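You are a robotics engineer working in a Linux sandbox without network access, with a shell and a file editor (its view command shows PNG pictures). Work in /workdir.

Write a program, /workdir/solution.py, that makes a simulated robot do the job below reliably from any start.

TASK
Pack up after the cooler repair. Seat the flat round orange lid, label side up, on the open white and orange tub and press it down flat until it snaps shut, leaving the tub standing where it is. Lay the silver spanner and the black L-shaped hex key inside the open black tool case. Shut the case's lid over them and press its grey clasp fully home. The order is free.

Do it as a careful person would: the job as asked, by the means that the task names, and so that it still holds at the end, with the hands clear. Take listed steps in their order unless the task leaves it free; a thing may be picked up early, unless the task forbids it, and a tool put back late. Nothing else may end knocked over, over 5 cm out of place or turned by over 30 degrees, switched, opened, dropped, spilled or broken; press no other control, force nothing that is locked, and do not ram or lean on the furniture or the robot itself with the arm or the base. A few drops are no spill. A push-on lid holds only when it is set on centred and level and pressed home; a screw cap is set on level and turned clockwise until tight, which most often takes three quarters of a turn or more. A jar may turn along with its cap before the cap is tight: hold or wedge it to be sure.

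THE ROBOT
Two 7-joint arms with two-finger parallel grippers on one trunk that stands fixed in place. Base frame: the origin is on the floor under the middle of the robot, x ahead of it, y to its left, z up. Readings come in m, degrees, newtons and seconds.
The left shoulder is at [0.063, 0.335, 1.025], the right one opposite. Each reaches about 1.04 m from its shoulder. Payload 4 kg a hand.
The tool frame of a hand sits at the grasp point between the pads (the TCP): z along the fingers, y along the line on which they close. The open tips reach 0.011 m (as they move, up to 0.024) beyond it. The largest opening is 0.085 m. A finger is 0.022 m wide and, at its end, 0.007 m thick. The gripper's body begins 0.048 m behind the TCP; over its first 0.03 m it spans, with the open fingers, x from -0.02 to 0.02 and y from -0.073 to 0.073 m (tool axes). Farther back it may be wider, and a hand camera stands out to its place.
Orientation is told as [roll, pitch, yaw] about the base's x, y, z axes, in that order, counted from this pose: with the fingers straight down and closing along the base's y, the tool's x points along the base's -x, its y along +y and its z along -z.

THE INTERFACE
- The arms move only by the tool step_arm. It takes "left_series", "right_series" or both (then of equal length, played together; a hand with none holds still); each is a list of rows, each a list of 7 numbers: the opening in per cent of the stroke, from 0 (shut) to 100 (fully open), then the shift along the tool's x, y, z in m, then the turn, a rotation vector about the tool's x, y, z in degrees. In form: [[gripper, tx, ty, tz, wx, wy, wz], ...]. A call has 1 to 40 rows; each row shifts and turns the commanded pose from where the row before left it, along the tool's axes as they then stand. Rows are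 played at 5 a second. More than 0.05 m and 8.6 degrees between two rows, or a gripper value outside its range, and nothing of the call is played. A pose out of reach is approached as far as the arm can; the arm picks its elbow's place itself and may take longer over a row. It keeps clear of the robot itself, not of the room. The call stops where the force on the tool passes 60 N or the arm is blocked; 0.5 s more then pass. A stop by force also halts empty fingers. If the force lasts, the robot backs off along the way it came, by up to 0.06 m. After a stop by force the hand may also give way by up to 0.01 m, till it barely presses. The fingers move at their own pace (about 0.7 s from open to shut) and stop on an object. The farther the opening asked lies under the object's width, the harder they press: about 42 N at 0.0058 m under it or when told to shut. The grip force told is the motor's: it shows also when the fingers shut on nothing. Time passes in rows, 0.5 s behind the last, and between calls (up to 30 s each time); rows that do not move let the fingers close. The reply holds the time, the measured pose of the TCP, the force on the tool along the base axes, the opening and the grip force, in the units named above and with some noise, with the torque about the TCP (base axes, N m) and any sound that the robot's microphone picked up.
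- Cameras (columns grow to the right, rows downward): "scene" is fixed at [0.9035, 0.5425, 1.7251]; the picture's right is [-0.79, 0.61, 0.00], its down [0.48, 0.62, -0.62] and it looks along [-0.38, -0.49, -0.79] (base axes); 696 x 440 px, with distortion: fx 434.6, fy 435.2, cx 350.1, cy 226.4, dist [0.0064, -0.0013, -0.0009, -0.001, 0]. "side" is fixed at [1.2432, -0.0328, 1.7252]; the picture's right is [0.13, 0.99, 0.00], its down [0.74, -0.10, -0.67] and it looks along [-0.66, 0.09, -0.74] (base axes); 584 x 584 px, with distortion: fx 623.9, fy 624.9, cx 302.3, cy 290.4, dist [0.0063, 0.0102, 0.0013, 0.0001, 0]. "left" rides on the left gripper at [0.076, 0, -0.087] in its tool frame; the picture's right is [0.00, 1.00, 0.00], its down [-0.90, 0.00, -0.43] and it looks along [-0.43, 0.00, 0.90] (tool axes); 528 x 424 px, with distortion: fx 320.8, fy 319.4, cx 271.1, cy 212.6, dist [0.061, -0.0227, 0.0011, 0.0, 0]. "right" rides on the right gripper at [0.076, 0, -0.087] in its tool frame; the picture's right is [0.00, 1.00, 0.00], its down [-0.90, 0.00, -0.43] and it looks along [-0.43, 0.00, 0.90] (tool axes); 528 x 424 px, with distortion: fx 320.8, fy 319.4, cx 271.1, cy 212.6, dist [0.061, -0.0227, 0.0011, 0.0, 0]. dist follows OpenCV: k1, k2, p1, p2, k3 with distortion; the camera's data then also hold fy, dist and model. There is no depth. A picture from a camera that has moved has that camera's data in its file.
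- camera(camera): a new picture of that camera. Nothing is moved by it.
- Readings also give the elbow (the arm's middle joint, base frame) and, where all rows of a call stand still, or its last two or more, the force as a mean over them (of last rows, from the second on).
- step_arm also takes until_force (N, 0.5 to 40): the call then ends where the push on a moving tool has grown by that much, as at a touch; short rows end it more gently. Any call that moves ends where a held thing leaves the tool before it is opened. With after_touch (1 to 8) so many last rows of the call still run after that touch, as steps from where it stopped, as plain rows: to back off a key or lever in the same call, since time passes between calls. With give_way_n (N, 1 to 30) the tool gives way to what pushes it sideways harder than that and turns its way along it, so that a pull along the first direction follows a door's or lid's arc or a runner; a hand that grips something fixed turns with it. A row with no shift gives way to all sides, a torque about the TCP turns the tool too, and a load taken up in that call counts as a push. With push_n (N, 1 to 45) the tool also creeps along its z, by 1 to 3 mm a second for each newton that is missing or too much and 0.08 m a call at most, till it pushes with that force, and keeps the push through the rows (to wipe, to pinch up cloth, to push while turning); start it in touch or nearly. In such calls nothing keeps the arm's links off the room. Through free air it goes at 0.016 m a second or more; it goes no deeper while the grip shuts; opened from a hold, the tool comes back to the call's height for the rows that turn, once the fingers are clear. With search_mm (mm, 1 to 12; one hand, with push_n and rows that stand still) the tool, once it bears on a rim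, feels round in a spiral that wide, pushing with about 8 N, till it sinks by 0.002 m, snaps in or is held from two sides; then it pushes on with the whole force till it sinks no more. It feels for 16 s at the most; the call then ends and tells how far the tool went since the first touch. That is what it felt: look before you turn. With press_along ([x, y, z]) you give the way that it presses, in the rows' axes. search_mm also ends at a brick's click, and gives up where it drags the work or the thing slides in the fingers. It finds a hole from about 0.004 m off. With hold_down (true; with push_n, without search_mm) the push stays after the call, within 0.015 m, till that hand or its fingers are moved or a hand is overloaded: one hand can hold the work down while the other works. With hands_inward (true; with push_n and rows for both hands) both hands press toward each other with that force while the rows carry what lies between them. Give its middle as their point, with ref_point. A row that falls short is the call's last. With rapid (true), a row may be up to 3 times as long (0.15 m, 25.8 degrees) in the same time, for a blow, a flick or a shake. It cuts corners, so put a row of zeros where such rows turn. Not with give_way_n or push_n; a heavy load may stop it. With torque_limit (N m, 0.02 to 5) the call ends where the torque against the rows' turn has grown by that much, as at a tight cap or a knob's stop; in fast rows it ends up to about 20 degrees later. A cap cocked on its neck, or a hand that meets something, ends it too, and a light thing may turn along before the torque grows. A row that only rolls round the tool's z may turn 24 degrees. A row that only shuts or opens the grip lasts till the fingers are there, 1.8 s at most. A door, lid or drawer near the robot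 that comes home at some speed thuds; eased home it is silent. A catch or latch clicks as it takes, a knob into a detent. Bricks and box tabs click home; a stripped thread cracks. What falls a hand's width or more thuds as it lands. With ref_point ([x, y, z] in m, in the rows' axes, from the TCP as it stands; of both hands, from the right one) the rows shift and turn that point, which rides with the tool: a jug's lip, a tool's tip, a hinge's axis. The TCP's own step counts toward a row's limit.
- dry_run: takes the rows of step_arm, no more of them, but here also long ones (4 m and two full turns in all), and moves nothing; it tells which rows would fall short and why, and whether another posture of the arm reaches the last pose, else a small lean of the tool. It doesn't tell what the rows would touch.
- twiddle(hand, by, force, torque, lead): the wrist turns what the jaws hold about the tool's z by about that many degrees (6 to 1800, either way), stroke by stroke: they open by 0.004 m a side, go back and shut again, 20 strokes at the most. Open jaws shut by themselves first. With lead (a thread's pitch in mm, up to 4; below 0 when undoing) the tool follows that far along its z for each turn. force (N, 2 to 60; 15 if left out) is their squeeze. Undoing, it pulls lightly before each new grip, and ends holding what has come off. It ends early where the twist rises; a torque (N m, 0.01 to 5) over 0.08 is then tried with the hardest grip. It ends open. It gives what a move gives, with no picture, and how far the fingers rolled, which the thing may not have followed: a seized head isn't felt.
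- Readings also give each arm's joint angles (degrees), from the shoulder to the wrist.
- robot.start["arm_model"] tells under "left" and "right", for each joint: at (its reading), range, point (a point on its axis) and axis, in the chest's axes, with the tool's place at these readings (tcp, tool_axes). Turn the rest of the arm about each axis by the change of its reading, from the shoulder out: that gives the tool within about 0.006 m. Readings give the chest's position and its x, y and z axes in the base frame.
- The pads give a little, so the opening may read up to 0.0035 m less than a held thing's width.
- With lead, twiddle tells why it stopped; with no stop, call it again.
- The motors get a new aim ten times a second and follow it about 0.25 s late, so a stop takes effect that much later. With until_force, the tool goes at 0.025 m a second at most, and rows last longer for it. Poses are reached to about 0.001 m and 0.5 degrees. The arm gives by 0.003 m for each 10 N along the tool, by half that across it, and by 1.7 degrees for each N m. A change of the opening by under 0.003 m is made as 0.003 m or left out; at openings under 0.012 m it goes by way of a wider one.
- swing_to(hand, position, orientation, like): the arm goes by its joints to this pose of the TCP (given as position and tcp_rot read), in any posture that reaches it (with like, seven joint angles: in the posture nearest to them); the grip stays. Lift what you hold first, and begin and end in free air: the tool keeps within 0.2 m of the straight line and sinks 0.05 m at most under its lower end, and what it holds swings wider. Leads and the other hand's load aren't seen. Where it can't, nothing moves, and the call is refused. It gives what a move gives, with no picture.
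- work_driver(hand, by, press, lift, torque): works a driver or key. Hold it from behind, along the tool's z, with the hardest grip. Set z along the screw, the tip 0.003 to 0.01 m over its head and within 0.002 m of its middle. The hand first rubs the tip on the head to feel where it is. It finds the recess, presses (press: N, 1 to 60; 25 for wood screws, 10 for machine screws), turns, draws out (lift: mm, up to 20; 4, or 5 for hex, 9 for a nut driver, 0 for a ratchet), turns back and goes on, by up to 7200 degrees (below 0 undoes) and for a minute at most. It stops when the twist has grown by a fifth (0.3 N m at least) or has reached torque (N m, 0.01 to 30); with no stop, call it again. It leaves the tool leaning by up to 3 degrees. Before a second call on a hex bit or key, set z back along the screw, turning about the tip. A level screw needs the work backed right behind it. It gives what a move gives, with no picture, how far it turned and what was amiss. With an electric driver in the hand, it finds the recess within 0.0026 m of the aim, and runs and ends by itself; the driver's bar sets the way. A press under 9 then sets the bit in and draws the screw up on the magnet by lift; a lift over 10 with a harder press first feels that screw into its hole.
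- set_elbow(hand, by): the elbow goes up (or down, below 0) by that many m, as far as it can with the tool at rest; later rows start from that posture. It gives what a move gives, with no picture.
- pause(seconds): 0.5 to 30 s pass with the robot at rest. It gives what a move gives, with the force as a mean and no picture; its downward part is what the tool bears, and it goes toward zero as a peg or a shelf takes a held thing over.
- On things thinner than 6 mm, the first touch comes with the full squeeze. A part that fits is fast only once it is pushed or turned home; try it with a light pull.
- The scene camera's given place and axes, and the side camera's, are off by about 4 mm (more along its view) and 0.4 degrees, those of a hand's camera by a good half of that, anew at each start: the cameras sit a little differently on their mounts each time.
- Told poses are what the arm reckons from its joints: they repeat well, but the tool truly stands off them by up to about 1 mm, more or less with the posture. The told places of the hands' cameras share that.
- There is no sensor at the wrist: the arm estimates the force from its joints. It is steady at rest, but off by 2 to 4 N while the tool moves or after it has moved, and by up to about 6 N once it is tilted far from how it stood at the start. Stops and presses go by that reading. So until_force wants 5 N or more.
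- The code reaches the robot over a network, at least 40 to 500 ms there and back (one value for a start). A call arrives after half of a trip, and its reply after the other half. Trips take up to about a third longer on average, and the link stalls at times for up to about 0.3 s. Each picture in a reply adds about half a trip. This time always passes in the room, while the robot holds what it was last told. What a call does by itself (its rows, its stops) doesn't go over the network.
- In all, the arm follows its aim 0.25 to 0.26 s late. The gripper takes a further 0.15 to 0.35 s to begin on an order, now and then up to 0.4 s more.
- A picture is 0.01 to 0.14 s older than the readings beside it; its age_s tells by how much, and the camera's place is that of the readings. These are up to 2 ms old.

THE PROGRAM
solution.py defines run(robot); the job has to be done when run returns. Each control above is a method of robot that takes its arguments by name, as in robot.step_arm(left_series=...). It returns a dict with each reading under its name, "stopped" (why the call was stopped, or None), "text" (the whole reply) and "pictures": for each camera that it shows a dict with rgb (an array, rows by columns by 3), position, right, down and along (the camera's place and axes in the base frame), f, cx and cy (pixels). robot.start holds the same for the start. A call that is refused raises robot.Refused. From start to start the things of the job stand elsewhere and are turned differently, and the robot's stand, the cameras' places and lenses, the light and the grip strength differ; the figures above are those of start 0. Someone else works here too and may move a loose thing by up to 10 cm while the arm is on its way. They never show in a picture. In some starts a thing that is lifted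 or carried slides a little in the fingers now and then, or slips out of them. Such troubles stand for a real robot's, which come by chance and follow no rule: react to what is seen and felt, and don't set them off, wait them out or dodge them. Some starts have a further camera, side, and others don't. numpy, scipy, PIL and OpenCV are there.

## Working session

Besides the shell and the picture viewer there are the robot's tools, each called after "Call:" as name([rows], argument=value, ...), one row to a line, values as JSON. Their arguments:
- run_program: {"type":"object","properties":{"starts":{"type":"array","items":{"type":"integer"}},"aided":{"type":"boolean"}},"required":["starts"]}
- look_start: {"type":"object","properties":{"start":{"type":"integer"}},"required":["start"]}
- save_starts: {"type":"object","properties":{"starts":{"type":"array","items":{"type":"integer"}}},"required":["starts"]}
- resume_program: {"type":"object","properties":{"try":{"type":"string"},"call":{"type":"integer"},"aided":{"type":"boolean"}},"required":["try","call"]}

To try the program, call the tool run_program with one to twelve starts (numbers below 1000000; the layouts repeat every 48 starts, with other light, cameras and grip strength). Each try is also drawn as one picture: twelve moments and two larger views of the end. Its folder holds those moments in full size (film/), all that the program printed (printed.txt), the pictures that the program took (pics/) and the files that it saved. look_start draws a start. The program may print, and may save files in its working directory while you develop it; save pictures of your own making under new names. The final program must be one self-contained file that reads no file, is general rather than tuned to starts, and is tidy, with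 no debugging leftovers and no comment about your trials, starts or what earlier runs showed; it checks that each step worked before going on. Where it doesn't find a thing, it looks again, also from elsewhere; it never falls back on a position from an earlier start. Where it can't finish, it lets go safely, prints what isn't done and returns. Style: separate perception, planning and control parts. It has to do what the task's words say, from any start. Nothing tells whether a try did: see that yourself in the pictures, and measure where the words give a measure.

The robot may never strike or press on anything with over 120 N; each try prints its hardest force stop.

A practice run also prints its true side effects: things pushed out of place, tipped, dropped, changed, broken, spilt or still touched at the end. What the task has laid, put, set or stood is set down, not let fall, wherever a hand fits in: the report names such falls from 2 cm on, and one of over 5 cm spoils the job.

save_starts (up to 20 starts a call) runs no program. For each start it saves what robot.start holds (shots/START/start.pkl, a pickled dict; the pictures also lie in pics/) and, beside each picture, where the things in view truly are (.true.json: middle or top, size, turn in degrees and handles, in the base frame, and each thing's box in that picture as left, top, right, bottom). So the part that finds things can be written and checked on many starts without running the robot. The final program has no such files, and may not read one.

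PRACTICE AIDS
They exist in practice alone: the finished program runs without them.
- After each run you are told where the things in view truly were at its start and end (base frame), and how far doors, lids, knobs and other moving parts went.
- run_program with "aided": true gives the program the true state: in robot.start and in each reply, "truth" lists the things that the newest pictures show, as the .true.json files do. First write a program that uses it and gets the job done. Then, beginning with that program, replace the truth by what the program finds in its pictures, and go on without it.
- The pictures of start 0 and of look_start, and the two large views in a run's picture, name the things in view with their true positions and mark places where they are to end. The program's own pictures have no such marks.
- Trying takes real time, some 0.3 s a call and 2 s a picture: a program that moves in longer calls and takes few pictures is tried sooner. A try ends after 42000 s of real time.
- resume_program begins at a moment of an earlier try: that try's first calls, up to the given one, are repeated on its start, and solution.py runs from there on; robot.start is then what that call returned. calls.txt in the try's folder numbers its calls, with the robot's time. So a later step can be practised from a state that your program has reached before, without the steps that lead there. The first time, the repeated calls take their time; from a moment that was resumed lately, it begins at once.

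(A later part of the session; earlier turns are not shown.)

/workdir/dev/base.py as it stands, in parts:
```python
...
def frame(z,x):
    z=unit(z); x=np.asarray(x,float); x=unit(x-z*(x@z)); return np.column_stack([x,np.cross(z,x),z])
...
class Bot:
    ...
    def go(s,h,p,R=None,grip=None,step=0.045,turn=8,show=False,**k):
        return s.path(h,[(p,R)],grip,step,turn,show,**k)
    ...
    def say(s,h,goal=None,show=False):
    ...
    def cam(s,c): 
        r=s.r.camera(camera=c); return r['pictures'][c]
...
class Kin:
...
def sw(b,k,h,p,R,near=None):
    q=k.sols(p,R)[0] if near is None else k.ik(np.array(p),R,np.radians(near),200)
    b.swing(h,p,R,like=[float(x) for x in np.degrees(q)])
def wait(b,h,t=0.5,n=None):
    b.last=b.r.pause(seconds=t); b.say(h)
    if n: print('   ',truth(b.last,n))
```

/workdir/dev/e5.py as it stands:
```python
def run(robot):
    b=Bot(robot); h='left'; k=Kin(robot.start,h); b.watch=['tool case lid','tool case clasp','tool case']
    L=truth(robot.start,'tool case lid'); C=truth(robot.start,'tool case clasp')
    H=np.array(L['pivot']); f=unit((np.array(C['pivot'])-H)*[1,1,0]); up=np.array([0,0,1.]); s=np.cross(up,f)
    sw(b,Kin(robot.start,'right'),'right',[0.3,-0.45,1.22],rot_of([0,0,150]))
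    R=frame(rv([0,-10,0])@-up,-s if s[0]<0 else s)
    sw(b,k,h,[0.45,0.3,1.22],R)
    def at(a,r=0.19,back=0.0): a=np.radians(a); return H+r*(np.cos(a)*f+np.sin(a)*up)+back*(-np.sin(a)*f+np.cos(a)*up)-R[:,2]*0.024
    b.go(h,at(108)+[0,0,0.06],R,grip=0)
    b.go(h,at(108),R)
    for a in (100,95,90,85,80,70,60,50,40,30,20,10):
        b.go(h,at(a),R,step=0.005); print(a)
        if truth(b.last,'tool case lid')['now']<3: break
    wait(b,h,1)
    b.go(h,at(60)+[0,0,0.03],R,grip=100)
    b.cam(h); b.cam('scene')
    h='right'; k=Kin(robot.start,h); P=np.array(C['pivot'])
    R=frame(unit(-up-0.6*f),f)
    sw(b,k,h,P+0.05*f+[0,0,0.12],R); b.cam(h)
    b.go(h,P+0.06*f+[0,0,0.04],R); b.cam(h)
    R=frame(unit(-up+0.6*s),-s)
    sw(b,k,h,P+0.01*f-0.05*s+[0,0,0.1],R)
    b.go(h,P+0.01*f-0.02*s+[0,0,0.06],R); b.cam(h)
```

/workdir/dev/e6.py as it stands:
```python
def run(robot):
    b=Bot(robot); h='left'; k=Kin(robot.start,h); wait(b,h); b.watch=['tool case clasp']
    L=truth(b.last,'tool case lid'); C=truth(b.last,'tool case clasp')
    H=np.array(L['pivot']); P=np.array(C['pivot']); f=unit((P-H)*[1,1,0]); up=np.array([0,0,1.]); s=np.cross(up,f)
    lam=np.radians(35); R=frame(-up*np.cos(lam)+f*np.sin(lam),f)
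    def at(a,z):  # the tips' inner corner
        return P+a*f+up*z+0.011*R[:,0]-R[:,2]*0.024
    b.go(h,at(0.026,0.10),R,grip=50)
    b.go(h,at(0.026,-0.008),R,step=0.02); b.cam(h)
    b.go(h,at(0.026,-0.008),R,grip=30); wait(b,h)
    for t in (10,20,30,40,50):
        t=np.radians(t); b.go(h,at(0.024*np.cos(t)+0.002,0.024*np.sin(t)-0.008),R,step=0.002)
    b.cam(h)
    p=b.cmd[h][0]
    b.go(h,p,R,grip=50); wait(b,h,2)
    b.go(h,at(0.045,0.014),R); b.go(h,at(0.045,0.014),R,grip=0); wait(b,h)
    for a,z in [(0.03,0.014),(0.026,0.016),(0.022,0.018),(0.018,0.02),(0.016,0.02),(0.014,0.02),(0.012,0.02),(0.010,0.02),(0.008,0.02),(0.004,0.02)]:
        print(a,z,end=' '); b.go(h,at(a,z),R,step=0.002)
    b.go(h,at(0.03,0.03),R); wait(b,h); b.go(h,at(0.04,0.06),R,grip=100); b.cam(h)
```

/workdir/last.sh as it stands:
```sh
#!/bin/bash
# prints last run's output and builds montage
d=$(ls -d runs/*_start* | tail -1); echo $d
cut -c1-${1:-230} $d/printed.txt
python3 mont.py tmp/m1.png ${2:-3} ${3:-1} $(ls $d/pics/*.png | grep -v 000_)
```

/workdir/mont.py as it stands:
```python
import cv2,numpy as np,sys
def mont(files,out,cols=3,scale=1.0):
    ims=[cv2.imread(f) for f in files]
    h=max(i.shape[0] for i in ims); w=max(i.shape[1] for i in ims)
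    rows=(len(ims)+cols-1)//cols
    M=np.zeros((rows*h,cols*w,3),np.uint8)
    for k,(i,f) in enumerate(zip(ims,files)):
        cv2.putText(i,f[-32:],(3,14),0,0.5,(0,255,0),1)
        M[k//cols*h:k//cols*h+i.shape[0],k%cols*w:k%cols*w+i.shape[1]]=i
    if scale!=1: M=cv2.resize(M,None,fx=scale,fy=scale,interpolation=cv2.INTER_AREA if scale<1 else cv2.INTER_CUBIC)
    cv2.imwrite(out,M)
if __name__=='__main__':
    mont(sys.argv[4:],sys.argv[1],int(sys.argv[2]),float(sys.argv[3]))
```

Call:
resume_program(try="009_start0", call=12, aided=true)

```text
start 0: the program ran to its end; ended at 70 s after 31 calls; force stops 0; side effects: none; picture: runs/011_start0/film.png
truly, at the start (base frame, m): hand cleaner tub middle [0.891, 0.255, 0.925], turned 29.0 degrees; spanner middle [0.73, -0.285, 0.883], turned 25.0 degrees; tool case top [0.646, 0.104, 0.884], turned -73.0 degrees; hex key middle [0.575, -0.242, 0.882], turned -22.0 degrees; tool case lid middle [0.615, 0.206, 1.01], turned to 92.1 degrees (shut 0.0, open 105.0); tool case clasp middle [0.68, -0.009, 0.889], turned to 75.0 degrees (shut 0.0, open 75.0); lid middle [0.57, 0.32, 0.885], turned -90.0 degrees
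truly, at the end (base frame, m): hand cleaner tub middle [0.891, 0.255, 0.925], turned 29.0 degrees; spanner middle [0.73, -0.285, 0.883], turned 25.0 degrees; tool case top [0.645, 0.112, 0.884], turned -73.0 degrees; hex key middle [0.575, -0.242, 0.882], turned -22.0 degrees; tool case lid middle [0.645, 0.112, 0.91], turned to -0.0 degrees (shut 0.0, open 105.0); tool case clasp middle [0.679, 0.0, 0.889], turned to 75.0 degrees (shut 0.0, open 75.0); tool case middle [0.628, 0.104, 0.893], turned -73.0 degrees; plain end carrying handle middle [1.001, 0.003, 0.942], turned to -0.0 degrees (shut 0.0, open 168.0); lid middle [0.57, 0.32, 0.885], turned -90.0 degrees
truly, parts that move: tool case lid turns from 0 (shut) to 105 (open) degrees: 92.1 at the start, -0 to 92.1 on the way, -0 at the end; tool case clasp turns from 0 (shut) to 75 (open) degrees: 75 at the start, 74.7 to 75 on the way, 75 at the end; plain end carrying handle turns from 0 (shut) to 168 (open) degrees: -0 at the start, -0 to -0 on the way, -0 at the end
, 0.9106] F [0.9, 0.5, 0.7] w 0.028     | clasp [0.681, -0.009, 0.889] 75.0
l 40.2 [0.6836, -0.0148, 0.9106] F [1.0, 1.1, 1.1] w 0.028     | clasp [0.681, -0.009, 0.889] 75.0
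l 41.5 [0.6832, -0.0147, 0.9136] F [0.8, 0.9, -1.9] w 0.028     | clasp [0.681, -0.009, 0.892] 75.0
l 42.7 [0.6834, -0.0137, 0.918] F [-0.4, 1.3, -2.5] w 0.028     | clasp [0.681, -0.008, 0.896] 74.8
l 44.0 [0.6827, -0.0123, 0.921] F [0.0, 0.7, -2.2] w 0.028     | clasp [0.681, -0.006, 0.899] 74.8
l 45.2 [0.6821, -0.01, 0.9248] F [0.5, 0.5, -2.4] w 0.028     | clasp [0.68, -0.004, 0.902] 74.7
l 46.4 [0.6813, -0.0065, 0.9284] F [-0.4, 0.3, -2.6] w 0.028     | clasp [0.679, -0.001, 0.906] 74.9
l 48.1 [0.6814, -0.0063, 0.9286] F [-0.1, 0.9, -0.4] w 0.0427     | clasp [0.679, 0.0, 0.889] 75.0
l 50.8 [0.6813, -0.0063, 0.9284] F [-0.2, 0.7, -0.3] w 0.0427     | clasp [0.679, 0.0, 0.889] 75.0
l 51.8 [0.6886, -0.0334, 0.9318] F [-0.2, 0.1, -0.9] w 0.0427     | clasp [0.679, 0.0, 0.889] 75.0
l 53.2 [0.6888, -0.033, 0.9323] F [0.0, 0.1, -1.0] w 0.0     | clasp [0.679, 0.0, 0.889] 75.0
l 54.4 [0.6888, -0.033, 0.9323] F [0.0, 0.1, -0.9] w 0.0     | clasp [0.679, 0.0, 0.889] 75.0
0.03 0.014 l 56.6 [0.685, -0.0191, 0.9328] F [-0.2, -0.3, 0.6] w 0.0     | clasp [0.679, 0.0, 0.889] 75.0
0.026 0.016 l 57.8 [0.6836, -0.0147, 0.9347] F [-0.1, 0.0, 0.0] w 0.0     | clasp [0.679, 0.0, 0.889] 75.0
0.022 0.018 l 59.1 [0.6817, -0.011, 0.9368] F [-0.1, -0.2, -0.8] w 0.0     | clasp [0.679, 0.0, 0.889] 75.0
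0.018 0.02 l 60.3 [0.6812, -0.0074, 0.9393] F [0.5, 0.5, -0.5] w 0.0     | clasp [0.679, 0.0, 0.889] 75.0
0.016 0.02 l 61.2 [0.6805, -0.0057, 0.9385] F [0.4, 1.1, -0.8] w 0.0     | clasp [0.679, 0.0, 0.889] 75.0
0.014 0.02 l 62.0 [0.6798, -0.0037, 0.9383] F [0.5, 0.8, -0.6] w 0.0     | clasp [0.679, 0.0, 0.889] 75.0
0.012 0.02 l 63.1 [0.68, -0.0022, 0.9389] F [0.5, 0.6, -0.5] w 0.0     | clasp [0.679, 0.0, 0.889] 75.0
0.01 0.02 l 64.1 [0.6789, 0.0003, 0.9386] F [0.6, 0.5, -0.2] w 0.0     | clasp [0.679, 0.0, 0.889] 75.0
0.008 0.02 l 65.2 [0.6786, 0.002, 0.9384] F [0.7, 0.7, 0.4] w 0.0     | clasp [0.679, 0.0, 0.889] 75.0
0.004 0.02 l 66.4 [0.6773, 0.0058, 0.9388] F [0.8, 1.0, 0.7] w 0.0     | clasp [0.679, 0.0, 0.889] 75.0
l 67.4 [0.684, -0.0198, 0.9489] F [1.0, -0.4, -1.0] w 0.0     | clasp [0.679, 0.0, 0.889] 75.0
l 68.5 [0.6842, -0.0192, 0.9493] F [1.0, -0.2, -1.0] w 0.0     | clasp [0.679, 0.0, 0.889] 75.0
l 69.9 [0.6874, -0.0288, 0.9787] F [0.4, 0.7, -0.3] w 0.0731     | clasp [0.679, 0.0, 0.889] 75.0
```

```bash
cd /workdir; python3 - <<'E'
s=open('dev/e6.py').read()
s=s.replace("""    b.go(h,at(0.026,0.10),R,grip=50)
""","""    b.go(h,at(0.026,0.10),R,grip=50)
    Q=frame(-up*np.cos(0.6)+s*np.sin(0.6),s); m=P-0.05*f-0.10*s; m[2]=0.915
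    sw(b,Kin(robot.start,'right') if 'arm_model' in robot.start else None,'right',m+[0,0,0.1]-Q[:,2]*0.024,Q)
    b.go('right',m+[0,0,0.016]-Q[:,2]*0.024,Q,grip=0)
    b.go('right',m+[0,0,-0.01]-Q[:,2]*0.024,Q,step=0.004,until_force=6)
    b.last=robot.step_arm(right_series=[[0]*7]*8,push_n=25,press_along=[float(x) for x in -Q.T@up],hold_down=True); b.say('right'); print(b.last['text'].split('\\n')[-3:])
""").replace("b.cam(h)\n    p=","b.cam(h); b.cam('scene')\n    p=").replace("    b.go(h,at(0.03,0.03),R); wait(b,h);","    b.say('right'); b.go(h,at(0.03,0.03),R); wait(b,h);")
open('dev/e6.py','w').write(s)
E
cat dev/base.py dev/e6.py > solution.py
```

```text
(no output)
```

Call:
resume_program(try="009_start0", call=12, aided=true)

```text
start 0: the program ran to its end; ended at 81 s after 36 calls; force stops 0; side effects: tool case lid is still touched; picture: runs/012_start0/film.png
truly, at the start (base frame, m): hand cleaner tub middle [0.891, 0.255, 0.925], turned 29.0 degrees; spanner middle [0.73, -0.285, 0.883], turned 25.0 degrees; tool case top [0.646, 0.104, 0.884], turned -73.0 degrees; hex key middle [0.575, -0.242, 0.882], turned -22.0 degrees; tool case lid middle [0.615, 0.206, 1.01], turned to 92.1 degrees (shut 0.0, open 105.0); tool case clasp middle [0.68, -0.009, 0.889], turned to 75.0 degrees (shut 0.0, open 75.0); lid middle [0.57, 0.32, 0.885], turned -90.0 degrees
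truly, at the end (base frame, m): hand cleaner tub middle [0.891, 0.255, 0.925], turned 29.0 degrees; spanner middle [0.73, -0.285, 0.883], turned 25.0 degrees; tool case top [0.647, 0.108, 0.884], turned -72.0 degrees; hex key middle [0.575, -0.242, 0.882], turned -22.0 degrees; tool case lid middle [0.647, 0.108, 0.91], turned to -0.0 degrees (shut 0.0, open 105.0); tool case clasp middle [0.68, 0.001, 0.904], turned to 9.1 degrees (shut 0.0, open 75.0); tool case middle [0.63, 0.1, 0.893], turned -72.0 degrees; lid middle [0.57, 0.32, 0.885], turned -90.0 degrees; plain end carrying handle middle [1.001, 0.003, 0.942], turned to -0.0 degrees (shut 0.0, open 168.0)
truly, parts that move: tool case lid turns from 0 (shut) to 105 (open) degrees: 92.1 at the start, -0 to 92.1 on the way, -0 at the end; tool case clasp turns from 0 (shut) to 75 (open) degrees: 75 at the start, 6.7 to 75 on the way, 9.1 at the end; plain end carrying handle turns from 0 (shut) to 168 (open) degrees: -0 at the start, -0 to -0 on the way, -0 at the end
 clasp [0.681, -0.008, 0.889] 74.9
l 51.6 [0.6835, -0.0137, 0.914] F [1.3, 0.2, -4.8] w 0.028     | clasp [0.682, -0.008, 0.891] 68.9
l 52.9 [0.6836, -0.0137, 0.9176] F [0.4, -0.2, -5.2] w 0.028     | clasp [0.682, -0.008, 0.892] 61.1
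l 54.1 [0.6835, -0.0128, 0.9219] F [2.1, -2.3, -4.8] w 0.028     | clasp [0.682, -0.008, 0.895] 51.8
l 55.4 [0.6826, -0.0104, 0.9271] F [2.3, -2.0, -3.7] w 0.028     | clasp [0.681, -0.007, 0.898] 38.4
l 56.6 [0.6819, -0.0082, 0.9301] F [2.6, -2.8, -1.4] w 0.028     | clasp [0.681, -0.006, 0.9] 30.2
l 58.3 [0.681, -0.0062, 0.9296] F [0.2, 0.9, -0.4] w 0.0427     | clasp [0.681, -0.005, 0.9] 29.2
l 60.9 [0.6811, -0.0063, 0.9296] F [0.2, 1.0, -0.2] w 0.0427     | clasp [0.681, -0.005, 0.9] 29.2
l 61.7 [0.6892, -0.0318, 0.9322] F [1.7, 0.6, -1.1] w 0.0427     | clasp [0.681, -0.005, 0.9] 29.2
l 63.2 [0.6888, -0.0323, 0.9335] F [1.4, -0.6, -1.0] w 0.0     | clasp [0.681, -0.005, 0.9] 29.2
l 64.3 [0.6887, -0.0324, 0.9333] F [1.4, -0.4, -1.0] w 0.0     | clasp [0.681, -0.005, 0.9] 29.2
0.03 0.014 l 66.6 [0.6846, -0.0187, 0.9332] F [1.8, 0.3, 0.0] w 0.0     | clasp [0.681, -0.005, 0.9] 29.2
0.026 0.016 l 68.0 [0.6841, -0.0145, 0.9357] F [1.9, 0.3, -0.3] w 0.0     | clasp [0.681, -0.005, 0.9] 29.2
0.022 0.018 l 69.2 [0.6828, -0.0111, 0.9375] F [1.4, 0.6, -0.6] w 0.0     | clasp [0.682, -0.005, 0.9] 29.2
0.018 0.02 l 70.5 [0.6814, -0.008, 0.9404] F [3.0, -1.7, 1.2] w 0.0     | clasp [0.681, -0.004, 0.902] 20.7
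0.016 0.02 l 71.3 [0.681, -0.0062, 0.9414] F [3.2, -1.9, 2.6] w 0.0     | clasp [0.681, -0.003, 0.902] 17.1
0.014 0.02 l 72.2 [0.6804, -0.0048, 0.9425] F [2.6, -1.9, 3.0] w 0.0  MISS   | clasp [0.681, -0.002, 0.903] 13.3
0.012 0.02 l 73.2 [0.68, -0.0035, 0.9433] F [2.8, -2.7, 4.5] w 0.0  MISS   | clasp [0.681, -0.002, 0.903] 10.8
0.01 0.02 l 74.2 [0.6799, -0.0022, 0.944] F [3.4, -3.6, 4.2] w 0.0  MISS   | clasp [0.681, -0.001, 0.904] 8.1
0.008 0.02 l 75.3 [0.6797, -0.0017, 0.9438] F [4.9, -5.7, 4.1] w 0.0  MISS   | clasp [0.68, -0.001, 0.904] 7.4
0.004 0.02 l 76.5 [0.6793, 0.0009, 0.9443] F [8.4, -8.0, 4.1] w 0.0  MISS   | clasp [0.68, 0.001, 0.904] 6.7
r 76.5 [0.5543, 0.0236, 0.9391] F [-2.8, -0.7, 23.8] w 0.0     | clasp [0.68, 0.001, 0.904] 6.7
l 77.5 [0.6844, -0.0185, 0.9488] F [0.9, 1.1, -0.3] w 0.0     | clasp [0.68, 0.001, 0.904] 9.0
l 78.6 [0.6848, -0.019, 0.9495] F [0.9, 1.4, -0.2] w 0.0     | clasp [0.68, 0.001, 0.904] 9.0
l 80.8 [0.688, -0.0281, 0.9789] F [0.8, 0.2, -0.2] w 0.0851     | clasp [0.68, 0.001, 0.904] 9.1
```

```bash
cd /workdir; ./last.sh 400 5 0.6 | head -12
```

```text
runs/012_start0
l 32.0 [0.6393, 0.1105, 1.1256] F [-0.4, 0.9, -1.4] w 0.0851    
l 35.1 [0.6836, -0.0149, 1.0184] F [0.5, 0.6, -1.7] w 0.0423     | clasp [0.68, -0.009, 0.889] 75.0
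r 39.6 [0.5527, 0.0203, 1.0353] F [0.3, -1.2, -0.6] w 0.0851     | clasp [0.68, -0.009, 0.889] 75.0
  q [45.0, 21.5, 3.6, 92.1, 21.3, 36.8, -38.7]
r 41.2 [0.553, 0.0199, 0.9509] F [0.1, -0.4, 0.1] w 0.0     | clasp [0.68, -0.009, 0.889] 75.0
r 43.0 [0.5534, 0.0206, 0.9396] F [0.3, 0.3, 1.3] w 0.0 STOP MISS   | clasp [0.68, -0.009, 0.889] 75.0
r 45.2 [0.5535, 0.0207, 0.9392] F [-5.6, -4.8, 24.7] w 0.0     | clasp [0.681, -0.009, 0.889] 75.0
["right joints allow a turn about the tool's z of: [210.0, -260.0]", 'chest position: [-0.0006, -0.0002, 1.0248]', 'chest axes: [[1.0, 0.0, 0.0006], [0.0, 1.0, 0.0001], [-0.0006, -0.0001, 1.0]]']
l 47.0 [0.6837, -0.0143, 0.9115] F [0.7, 0.4, -0.7] w 0.0423     | clasp [0.681, -0.009, 0.889] 75.0
l 49.2 [0.6832, -0.0144, 0.9109] F [-1.1, 1.0, -1.0] w 0.028     | clasp [0.681, -0.008, 0.889] 75.0
l 50.4 [0.6834, -0.0143, 0.9109] F [-1.4, 0.5, -1.0] w 0.028     | clasp [0.681, -0.008, 0.889] 74.9
```

View /workdir/tmp/m1.png

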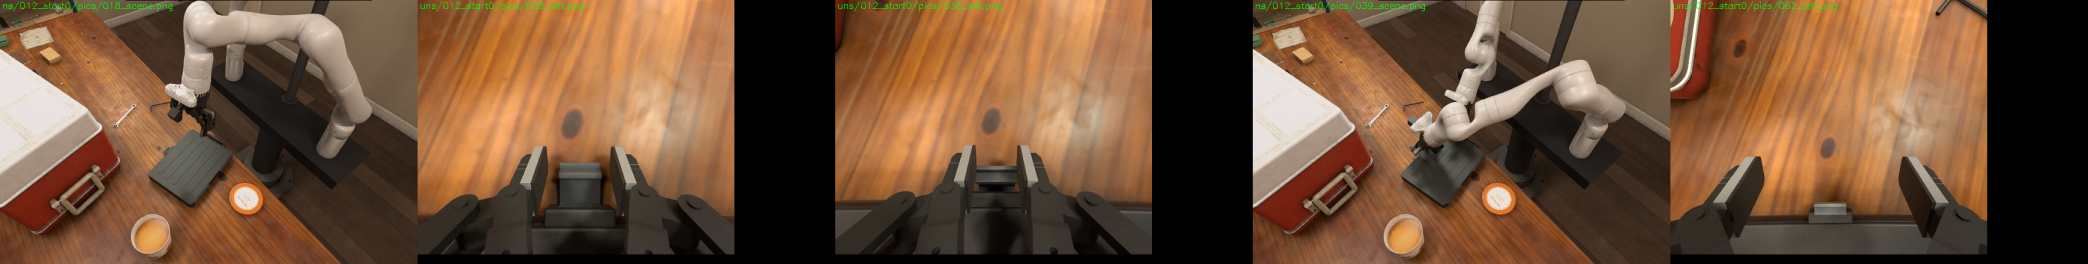

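```bash
cd /workdir && ls && cat dev/base.py && cat dev/e6.py && cat last.sh && ls runs
```

```text
dev
last.sh
mont.py
pics
runs
shots
solution.py
start0
summ.py
tmp
import numpy as np, cv2, pickle
from scipy.spatial.transform import Rotation as Rot
R0=np.diag([-1.,1,-1])
def rot_of(rpy): return Rot.from_euler('xyz',rpy,degrees=True).as_matrix()@R0
def rpy_of(R): return Rot.from_matrix(R@R0).as_euler('xyz',degrees=True)
def unit(v): v=np.asarray(v,float); return v/np.linalg.norm(v)
def frame(z,x):
    z=unit(z); x=np.asarray(x,float); x=unit(x-z*(x@z)); return np.column_stack([x,np.cross(z,x),z])
def rv(v): return Rot.from_rotvec(np.radians(v)).as_matrix()
class Bot:
    watch=[]
    def __init__(s,robot):
        s.cmd={}; s.r=robot; s.last=robot.start; s.grip={h:min(100,robot.start[h+'_grip_width']/0.00085) for h in('left','right')}
    def pose(s,h): return np.array(s.last[h+'_position']),rot_of(s.last[h+'_tcp_rot'])
    def rows(s,h,way,grip=None,step=0.045,turn=8):
        p,R=s.cmd.get(h) or s.pose(h); rows=[]
        if grip is not None: s.grip[h]=grip
        for q,Q in way:
            q=np.array(q,float); Q=R if Q is None else Q
            w=Rot.from_matrix(R.T@Q).as_rotvec(degrees=True)
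            n=max(1,int(np.ceil(max(np.linalg.norm(q-p)/step,np.linalg.norm(w)/turn))))
            d=(q-p)/n
            for i in range(n):
                rows.append([s.grip[h],*(R.T@d),*(w/n)]); R=R@rv(w/n)
            p=q
        return [[float(x) for x in r] for r in rows]
    def go(s,h,p,R=None,grip=None,step=0.045,turn=8,show=False,**k):
        return s.path(h,[(p,R)],grip,step,turn,show,**k)
    def path(s,h,way,grip=None,step=0.045,turn=8,show=False,**k):
        rows=s.rows(h,way,grip,step,turn)
        for i in range(0,len(rows),40):
            s.last=s.r.step_arm(**{h+'_series':rows[i:i+40]},**k)
            if s.last['stopped']: break
        s.cmd[h]=None if s.last['stopped'] else (np.array(way[-1][0],float),way[-1][1])
        s.say(h,way[-1][0],show)
        return s.last
    def say(s,h,goal=None,show=False):
        l=s.last
        snd=[x for x in l['text'].split('\n') if not x.startswith(('left','right','clock','chest','stopped'))]
        t=''
        for n in s.watch:
            o=truth(l,n) if 'truth' in l else None
            if o: t+=f" | {n[-5:]} {o.get('centre')} {o.get('tilt',o.get('now'))}"
        print(h[0],l['clock'],l[h+'_position'],'F',l[h+'_wrist_force'],'w',l[h+'_grip_width'],'STOP' if l['stopped'] else '','MISS' if goal is not None and np.linalg.norm(np.array(goal)-l[h+'_position'])>0.004 else '',snd or '',t)
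        if show: print(l['text'])
    def swing(s,h,p,R,**k):
        s.last=s.r.swing_to(hand=h,position=[float(x) for x in p],orientation=[float(x) for x in rpy_of(R)],**k); s.cmd[h]=(np.array(p,float),R); s.say(h,p); print('  q',s.last[h+'_joint angles'])
    def cam(s,c): 
        r=s.r.camera(camera=c); return r['pictures'][c]
def skew(a): return np.array([[0,-a[2],a[1]],[a[2],0,-a[0]],[-a[1],a[0],0]])
class Kin:
    def __init__(s,start,h):
        m=start['arm_model'][h]; C=np.array(start['chest axes']).T; c=np.array(start['chest position'])
        s.at=np.radians(m['at']); s.lo,s.hi=np.radians(m['range']).T
        s.pt=np.array(m['point'])@C.T+c; s.ax=np.array([unit(a) for a in m['axis']])@C.T
        s.tcp=C@m['tcp']+c; s.R=Rot.from_matrix(C@np.array(m['tool_axes']).T).as_matrix()
        s.K=[skew(a) for a in s.ax]; s.K2=[k@k for k in s.K]
    def fk(s,q):
        R=np.eye(3); t=np.zeros(3); P=np.empty((7,3)); A=np.empty((7,3))
        for i in range(7):
            P[i]=R@s.pt[i]+t; A[i]=R@s.ax[i]; d=q[i]-s.at[i]
            R=R@(np.eye(3)+np.sin(d)*s.K[i]+(1-np.cos(d))*s.K2[i]); t=P[i]-R@s.pt[i]
        return R@s.tcp+t,R@s.R,P,A
    def ik(s,p,R,q,it=60,margin=0.05):
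        q=np.array(q,float)
        for _ in range(it):
            x,X,P,A=s.fk(q)
            e=np.r_[p-x,0.3*Rot.from_matrix(R@X.T).as_rotvec()]
            if e@e<1e-8: return q
            J=np.vstack([np.cross(A,x-P).T,0.3*A.T])
            d=J.T@np.linalg.solve(J@J.T+1e-4*np.eye(6),e)
            d*=min(1,0.4/np.abs(d).max())
            q=np.clip(q+d,s.lo+margin,s.hi-margin)
        return None
    def sols(s,p,R,n=30):
        rng=np.random.default_rng(0); out=[]
        for i in range(n):
            q=s.ik(np.array(p,float),R,np.radians([rng.uniform(-70,70),rng.uniform(0,60),rng.uniform(-30,30),rng.uniform(40,120),rng.uniform(-120,120),rng.uniform(-100,100),rng.uniform(-170,170)]))
            if q is not None: out.append(q)
        out.sort(key=lambda q:np.sum(((2*q-s.lo-s.hi)/(s.hi-s.lo))**4)-3*s.fk(q)[2][3][2])
        return out
def ext(w): return 0.011+np.sqrt(0.0575**2-(0.037-(0.085-w)/2)**2)-0.044
def truth(r,n):
    for t in r['truth']:
        if t['name']==n: return t
class Cam:
    def __init__(s,d):
        s.rgb=d.get('rgb'); s.p=np.array(d['position'],float)
        s.R=Rot.from_matrix(np.column_stack([d['right'],d['down'],d['along']])).as_matrix()
        s.K=np.array([[d['f'],0,d['cx']],[0,d.get('fy',d['f']),d['cy']],[0,0,1.]]); s.dist=np.array(d.get('dist',[0]*5),float)
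    def proj(s,P):
        P=np.asarray(P,float); c=(P-s.p)@s.R; z=np.maximum(c[...,2],1e-3); x=c[...,0]/z; y=c[...,1]/z
        r=np.minimum(x*x+y*y,2); k1,k2,p1,p2,k3=s.dist; g=1+r*(k1+r*(k2+r*k3))
        return np.stack([s.K[0,0]*(x*g+2*p1*x*y+p2*(r+2*x*x))+s.K[0,2],s.K[1,1]*(y*g+p1*(r+2*y*y)+2*p2*x*y)+s.K[1,2]],-1)
    def ray(s,uv):
        n=cv2.undistortPoints(np.array(uv,float).reshape(-1,1,2),s.K,s.dist).reshape(-1,2)
        return np.c_[n,np.ones(len(n))]@s.R.T
    def hit(s,uv,z):
        r=s.ray(uv); return s.p+r*((z-s.p[2])/r[:,2])[:,None]
    def top(s,z,x0,x1,y0,y1,res):
        X,Y=np.meshgrid(np.arange(x1,x0,-res),np.arange(y1,y0,-res),indexing='ij')
        uv=s.proj(np.stack([X,Y,np.full_like(X,z)],-1)).astype(np.float32)
        return cv2.remap(s.rgb,uv[...,0],uv[...,1],cv2.INTER_LINEAR)
def load(f):
    import json
    d=json.load(open(f.replace('.png','.json'))); d['rgb']=cv2.imread(f)[...,::-1].copy(); return Cam(d)
def side(yaw,dip=0):
    z=np.array([np.cos(np.radians(yaw)),np.sin(np.radians(yaw)),0]); x=np.cross([0,0,1],z)
    return rv(x*dip)@frame(z,x)
def sw(b,k,h,p,R,near=None):
    q=k.sols(p,R)[0] if near is None else k.ik(np.array(p),R,np.radians(near),200)
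    b.swing(h,p,R,like=[float(x) for x in np.degrees(q)])
def wait(b,h,t=0.5,n=None):
    b.last=b.r.pause(seconds=t); b.say(h)
    if n: print('   ',truth(b.last,n))
def run(robot):
    b=Bot(robot); h='left'; k=Kin(robot.start,h); wait(b,h); b.watch=['tool case clasp']
    L=truth(b.last,'tool case lid'); C=truth(b.last,'tool case clasp')
    H=np.array(L['pivot']); P=np.array(C['pivot']); f=unit((P-H)*[1,1,0]); up=np.array([0,0,1.]); s=np.cross(up,f)
    lam=np.radians(35); R=frame(-up*np.cos(lam)+f*np.sin(lam),f)
    def at(a,z):  # the tips' inner corner
        return P+a*f+up*z+0.011*R[:,0]-R[:,2]*0.024
    b.go(h,at(0.026,0.10),R,grip=50)
    Q=frame(-up*np.cos(0.6)+s*np.sin(0.6),s); m=P-0.05*f-0.10*s; m[2]=0.915
    sw(b,Kin(robot.start,'right') if 'arm_model' in robot.start else None,'right',m+[0,0,0.1]-Q[:,2]*0.024,Q)
    b.go('right',m+[0,0,0.016]-Q[:,2]*0.024,Q,grip=0)
    b.go('right',m+[0,0,-0.01]-Q[:,2]*0.024,Q,step=0.004,until_force=6)
    b.last=robot.step_arm(right_series=[[0]*7]*8,push_n=25,press_along=[float(x) for x in -Q.T@up],hold_down=True); b.say('right'); print(b.last['text'].split('\n')[-3:])
    b.go(h,at(0.026,-0.008),R,step=0.02); b.cam(h)
    b.go(h,at(0.026,-0.008),R,grip=30); wait(b,h)
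    for t in (10,20,30,40,50):
        t=np.radians(t); b.go(h,at(0.024*np.cos(t)+0.002,0.024*np.sin(t)-0.008),R,step=0.002)
    b.cam(h); b.cam('scene')
    p=b.cmd[h][0]
    b.go(h,p,R,grip=50); wait(b,h,2)
    b.go(h,at(0.045,0.014),R); b.go(h,at(0.045,0.014),R,grip=0); wait(b,h)
    for a,z in [(0.03,0.014),(0.026,0.016),(0.022,0.018),(0.018,0.02),(0.016,0.02),(0.014,0.02),(0.012,0.02),(0.010,0.02),(0.008,0.02),(0.004,0.02)]:
        print(a,z,end=' '); b.go(h,at(a,z),R,step=0.002)
    b.say('right'); b.go(h,at(0.03,0.03),R); wait(b,h); b.go(h,at(0.04,0.06),R,grip=100); b.cam(h)
#!/bin/bash
# prints last run's output and builds montage
d=$(ls -d runs/*_start* | tail -1); echo $d
cut -c1-${1:-230} $d/printed.txt
python3 mont.py tmp/m1.png ${2:-3} ${3:-1} $(ls $d/pics/*.png | grep -v 000_)
003_start1
004_start0
005_start0
006_start18
007_start18
008_start18
009_start0
010_start0
011_start0
012_start0
```

```bash
cd /workdir && cat dev/e5.py | head -120; cat shots/0/pics/000_scene.true.json | head -150
```

```text
def run(robot):
    b=Bot(robot); h='left'; k=Kin(robot.start,h); b.watch=['tool case lid','tool case clasp','tool case']
    L=truth(robot.start,'tool case lid'); C=truth(robot.start,'tool case clasp')
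    H=np.array(L['pivot']); f=unit((np.array(C['pivot'])-H)*[1,1,0]); up=np.array([0,0,1.]); s=np.cross(up,f)
    sw(b,Kin(robot.start,'right'),'right',[0.3,-0.45,1.22],rot_of([0,0,150]))
    R=frame(rv([0,-10,0])@-up,-s if s[0]<0 else s)
    sw(b,k,h,[0.45,0.3,1.22],R)
    def at(a,r=0.19,back=0.0): a=np.radians(a); return H+r*(np.cos(a)*f+np.sin(a)*up)+back*(-np.sin(a)*f+np.cos(a)*up)-R[:,2]*0.024
    b.go(h,at(108)+[0,0,0.06],R,grip=0)
    b.go(h,at(108),R)
    for a in (100,95,90,85,80,70,60,50,40,30,20,10):
        b.go(h,at(a),R,step=0.005); print(a)
        if truth(b.last,'tool case lid')['now']<3: break
    wait(b,h,1)
    b.go(h,at(60)+[0,0,0.03],R,grip=100)
    b.cam(h); b.cam('scene')
    h='right'; k=Kin(robot.start,h); P=np.array(C['pivot'])
    R=frame(unit(-up-0.6*f),f)
    sw(b,k,h,P+0.05*f+[0,0,0.12],R); b.cam(h)
    b.go(h,P+0.06*f+[0,0,0.04],R); b.cam(h)
    R=frame(unit(-up+0.6*s),-s)
    sw(b,k,h,P+0.01*f-0.05*s+[0,0,0.1],R)
    b.go(h,P+0.01*f-0.02*s+[0,0,0.06],R); b.cam(h)
{"time_s": 0.0, "things": [{"name": "hand cleaner tub", "centre": [0.891, 0.255, 0.925], "size": [0.11, 0.11, 0.089], "yaw": 29.0, "tilt": 0, "foot_top_z": [0.88, 0.969], "box": [218, 357, 286, 432]}, {"name": "spanner", "centre": [0.73, -0.285, 0.883], "size": [0.148, 0.025, 0.008], "yaw": 25.0, "tilt": 1, "foot_top_z": [0.878, 0.888], "handles": [[0.731, -0.285, 0.883]], "box": [187, 174, 227, 214]}, {"name": "tool case", "top": [0.646, 0.104, 0.884], "size": [0.18, 0.24], "yaw": -73.0}, {"name": "hex key", "centre": [0.575, -0.242, 0.882], "size": [0.095, 0.036, 0.005], "yaw": -22.0, "tilt": 0, "foot_top_z": [0.88, 0.885], "handles": [[0.561, -0.253, 0.882]], "box": [250, 169, 285, 186]}, {"name": "tool case lid", "centre": [0.615, 0.206, 1.01], "handles": [[0.614, 0.209, 1.115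]], "moves": "turns", "axis": [-0.96, -0.29, 0.0], "pivot": [0.617, 0.201, 0.908], "now": 92.1, "shut_open": [0.0, 105.0], "box": [316, 200, 402, 343]}, {"name": "tool case clasp", "centre": [0.68, -0.009, 0.889], "handles": [[0.684, -0.021, 0.891]], "moves": "turns", "axis": [0.96, 0.29, 0.0], "pivot": [0.676, 0.005, 0.892], "now": 75.0, "shut_open": [0.0, 75.0], "box": [271, 244, 286, 258]}, {"name": "lid", "centre": [0.57, 0.32, 0.885], "size": [0.118, 0.118, 0.01], "yaw": -90.0, "tilt": 0, "foot_top_z": [0.88, 0.889], "box": [382, 305, 438, 359]}]}
```

```bash
cd /workdir && cat runs/012_start0/printed.txt | cut -c1-220; cat runs/012_start0/calls.txt | cut -c1-150; ls runs/012_start0/pics; python3 mont.py tmp/m1.png 3 1 $(ls runs/012_start0/pics/*.png | grep -v 000_) runs/011_start0/pics/*right.png
```

```text
l 32.0 [0.6393, 0.1105, 1.1256] F [-0.4, 0.9, -1.4] w 0.0851    
l 35.1 [0.6836, -0.0149, 1.0184] F [0.5, 0.6, -1.7] w 0.0423     | clasp [0.68, -0.009, 0.889] 75.0
r 39.6 [0.5527, 0.0203, 1.0353] F [0.3, -1.2, -0.6] w 0.0851     | clasp [0.68, -0.009, 0.889] 75.0
  q [45.0, 21.5, 3.6, 92.1, 21.3, 36.8, -38.7]
r 41.2 [0.553, 0.0199, 0.9509] F [0.1, -0.4, 0.1] w 0.0     | clasp [0.68, -0.009, 0.889] 75.0
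r 43.0 [0.5534, 0.0206, 0.9396] F [0.3, 0.3, 1.3] w 0.0 STOP MISS   | clasp [0.68, -0.009, 0.889] 75.0
r 45.2 [0.5535, 0.0207, 0.9392] F [-5.6, -4.8, 24.7] w 0.0     | clasp [0.681, -0.009, 0.889] 75.0
["right joints allow a turn about the tool's z of: [210.0, -260.0]", 'chest position: [-0.0006, -0.0002, 1.0248]', 'chest axes: [[1.0, 0.0, 0.0006], [0.0, 1.0, 0.0001], [-0.0006, -0.0001, 1.0]]']
l 47.0 [0.6837, -0.0143, 0.9115] F [0.7, 0.4, -0.7] w 0.0423     | clasp [0.681, -0.009, 0.889] 75.0
l 49.2 [0.6832, -0.0144, 0.9109] F [-1.1, 1.0, -1.0] w 0.028     | clasp [0.681, -0.008, 0.889] 75.0
l 50.4 [0.6834, -0.0143, 0.9109] F [-1.4, 0.5, -1.0] w 0.028     | clasp [0.681, -0.008, 0.889] 74.9
l 51.6 [0.6835, -0.0137, 0.914] F [1.3, 0.2, -4.8] w 0.028     | clasp [0.682, -0.008, 0.891] 68.9
l 52.9 [0.6836, -0.0137, 0.9176] F [0.4, -0.2, -5.2] w 0.028     | clasp [0.682, -0.008, 0.892] 61.1
l 54.1 [0.6835, -0.0128, 0.9219] F [2.1, -2.3, -4.8] w 0.028     | clasp [0.682, -0.008, 0.895] 51.8
l 55.4 [0.6826, -0.0104, 0.9271] F [2.3, -2.0, -3.7] w 0.028     | clasp [0.681, -0.007, 0.898] 38.4
l 56.6 [0.6819, -0.0082, 0.9301] F [2.6, -2.8, -1.4] w 0.028     | clasp [0.681, -0.006, 0.9] 30.2
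l 58.3 [0.681, -0.0062, 0.9296] F [0.2, 0.9, -0.4] w 0.0427     | clasp [0.681, -0.005, 0.9] 29.2
l 60.9 [0.6811, -0.0063, 0.9296] F [0.2, 1.0, -0.2] w 0.0427     | clasp [0.681, -0.005, 0.9] 29.2
l 61.7 [0.6892, -0.0318, 0.9322] F [1.7, 0.6, -1.1] w 0.0427     | clasp [0.681, -0.005, 0.9] 29.2
l 63.2 [0.6888, -0.0323, 0.9335] F [1.4, -0.6, -1.0] w 0.0     | clasp [0.681, -0.005, 0.9] 29.2
l 64.3 [0.6887, -0.0324, 0.9333] F [1.4, -0.4, -1.0] w 0.0     | clasp [0.681, -0.005, 0.9] 29.2
0.03 0.014 l 66.6 [0.6846, -0.0187, 0.9332] F [1.8, 0.3, 0.0] w 0.0     | clasp [0.681, -0.005, 0.9] 29.2
0.026 0.016 l 68.0 [0.6841, -0.0145, 0.9357] F [1.9, 0.3, -0.3] w 0.0     | clasp [0.681, -0.005, 0.9] 29.2
0.022 0.018 l 69.2 [0.6828, -0.0111, 0.9375] F [1.4, 0.6, -0.6] w 0.0     | clasp [0.682, -0.005, 0.9] 29.2
0.018 0.02 l 70.5 [0.6814, -0.008, 0.9404] F [3.0, -1.7, 1.2] w 0.0     | clasp [0.681, -0.004, 0.902] 20.7
0.016 0.02 l 71.3 [0.681, -0.0062, 0.9414] F [3.2, -1.9, 2.6] w 0.0     | clasp [0.681, -0.003, 0.902] 17.1
0.014 0.02 l 72.2 [0.6804, -0.0048, 0.9425] F [2.6, -1.9, 3.0] w 0.0  MISS   | clasp [0.681, -0.002, 0.903] 13.3
0.012 0.02 l 73.2 [0.68, -0.0035, 0.9433] F [2.8, -2.7, 4.5] w 0.0  MISS   | clasp [0.681, -0.002, 0.903] 10.8
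0.01 0.02 l 74.2 [0.6799, -0.0022, 0.944] F [3.4, -3.6, 4.2] w 0.0  MISS   | clasp [0.681, -0.001, 0.904] 8.1
0.008 0.02 l 75.3 [0.6797, -0.0017, 0.9438] F [4.9, -5.7, 4.1] w 0.0  MISS   | clasp [0.68, -0.001, 0.904] 7.4
0.004 0.02 l 76.5 [0.6793, 0.0009, 0.9443] F [8.4, -8.0, 4.1] w 0.0  MISS   | clasp [0.68, 0.001, 0.904] 6.7
r 76.5 [0.5543, 0.0236, 0.9391] F [-2.8, -0.7, 23.8] w 0.0     | clasp [0.68, 0.001, 0.904] 6.7
l 77.5 [0.6844, -0.0185, 0.9488] F [0.9, 1.1, -0.3] w 0.0     | clasp [0.68, 0.001, 0.904] 9.0
l 78.6 [0.6848, -0.019, 0.9495] F [0.9, 1.4, -0.2] w 0.0     | clasp [0.68, 0.001, 0.904] 9.0
l 80.8 [0.688, -0.0281, 0.9789] F [0.8, 0.2, -0.2] w 0.0851     | clasp [0.68, 0.001, 0.904] 9.1
1 8.4 s swing_to
2 18.1 s swing_to
3 20.0 s step_arm
4 21.1 s step_arm
5 22.9 s step_arm
6 24.3 s step_arm
7 25.8 s step_arm
8 27.2 s step_arm
9 28.9 s pause
10 30.4 s step_arm
11 30.5 s camera
12 30.8 s camera
13 32.0 s pause
14 35.1 s step_arm
15 39.6 s swing_to
16 41.2 s step_arm
17 43.0 s step_arm
18 45.2 s step_arm
19 47.0 s step_arm
20 47.2 s camera
21 49.2 s step_arm
22 50.4 s pause
23 51.6 s step_arm
24 52.9 s step_arm
25 54.1 s step_arm
26 55.4 s step_arm
27 56.6 s step_arm
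28 56.7 s camera
29 57.0 s camera
30 58.3 s step_arm
31 60.9 s pause
32 61.7 s step_arm
33 63.2 s step_arm
34 64.3 s pause
35 66.6 s step_arm
36 68.0 s step_arm
37 69.2 s step_arm
38 70.5 s step_arm
39 71.3 s step_arm
40 72.2 s step_arm
41 73.2 s step_arm
42 74.2 s step_arm
43 75.3 s step_arm
44 76.5 s step_arm
45 77.5 s step_arm
46 78.6 s pause
47 80.8 s step_arm
48 80.9 s camera
018_scene.json
018_scene.png
028_left.json
028_left.png
038_left.json
038_left.png
039_scene.json
039_scene.png
062_left.json
062_left.png[ WARN:0@0.051] global loadsave.cpp:275 findDecoder imread_('runs/011_start0/pics/*right.png'): can't open/read file: check file path/integrity
Traceback (most recent call last):
  File "/workdir/mont.py", line 13, in <module>
    mont(sys.argv[4:],sys.argv[1],int(sys.argv[2]),float(sys.argv[3]))
    ~~~~^^^^^^^^^^^^^^^^^^^^^^^^^^^^^^^^^^^^^^^^^^^^^^^^^^^^^^^^^^^^^^
  File "/workdir/mont.py", line 4, in mont
    h=max(i.shape[0] for i in ims); w=max(i.shape[1] for i in ims)
  File "/workdir/mont.py", line 4, in <genexpr>
    h=max(i.shape[0] for i in ims); w=max(i.shape[1] for i in ims)
          ^^^^^^^
AttributeError: 'NoneType' object has no attribute 'shape'
```

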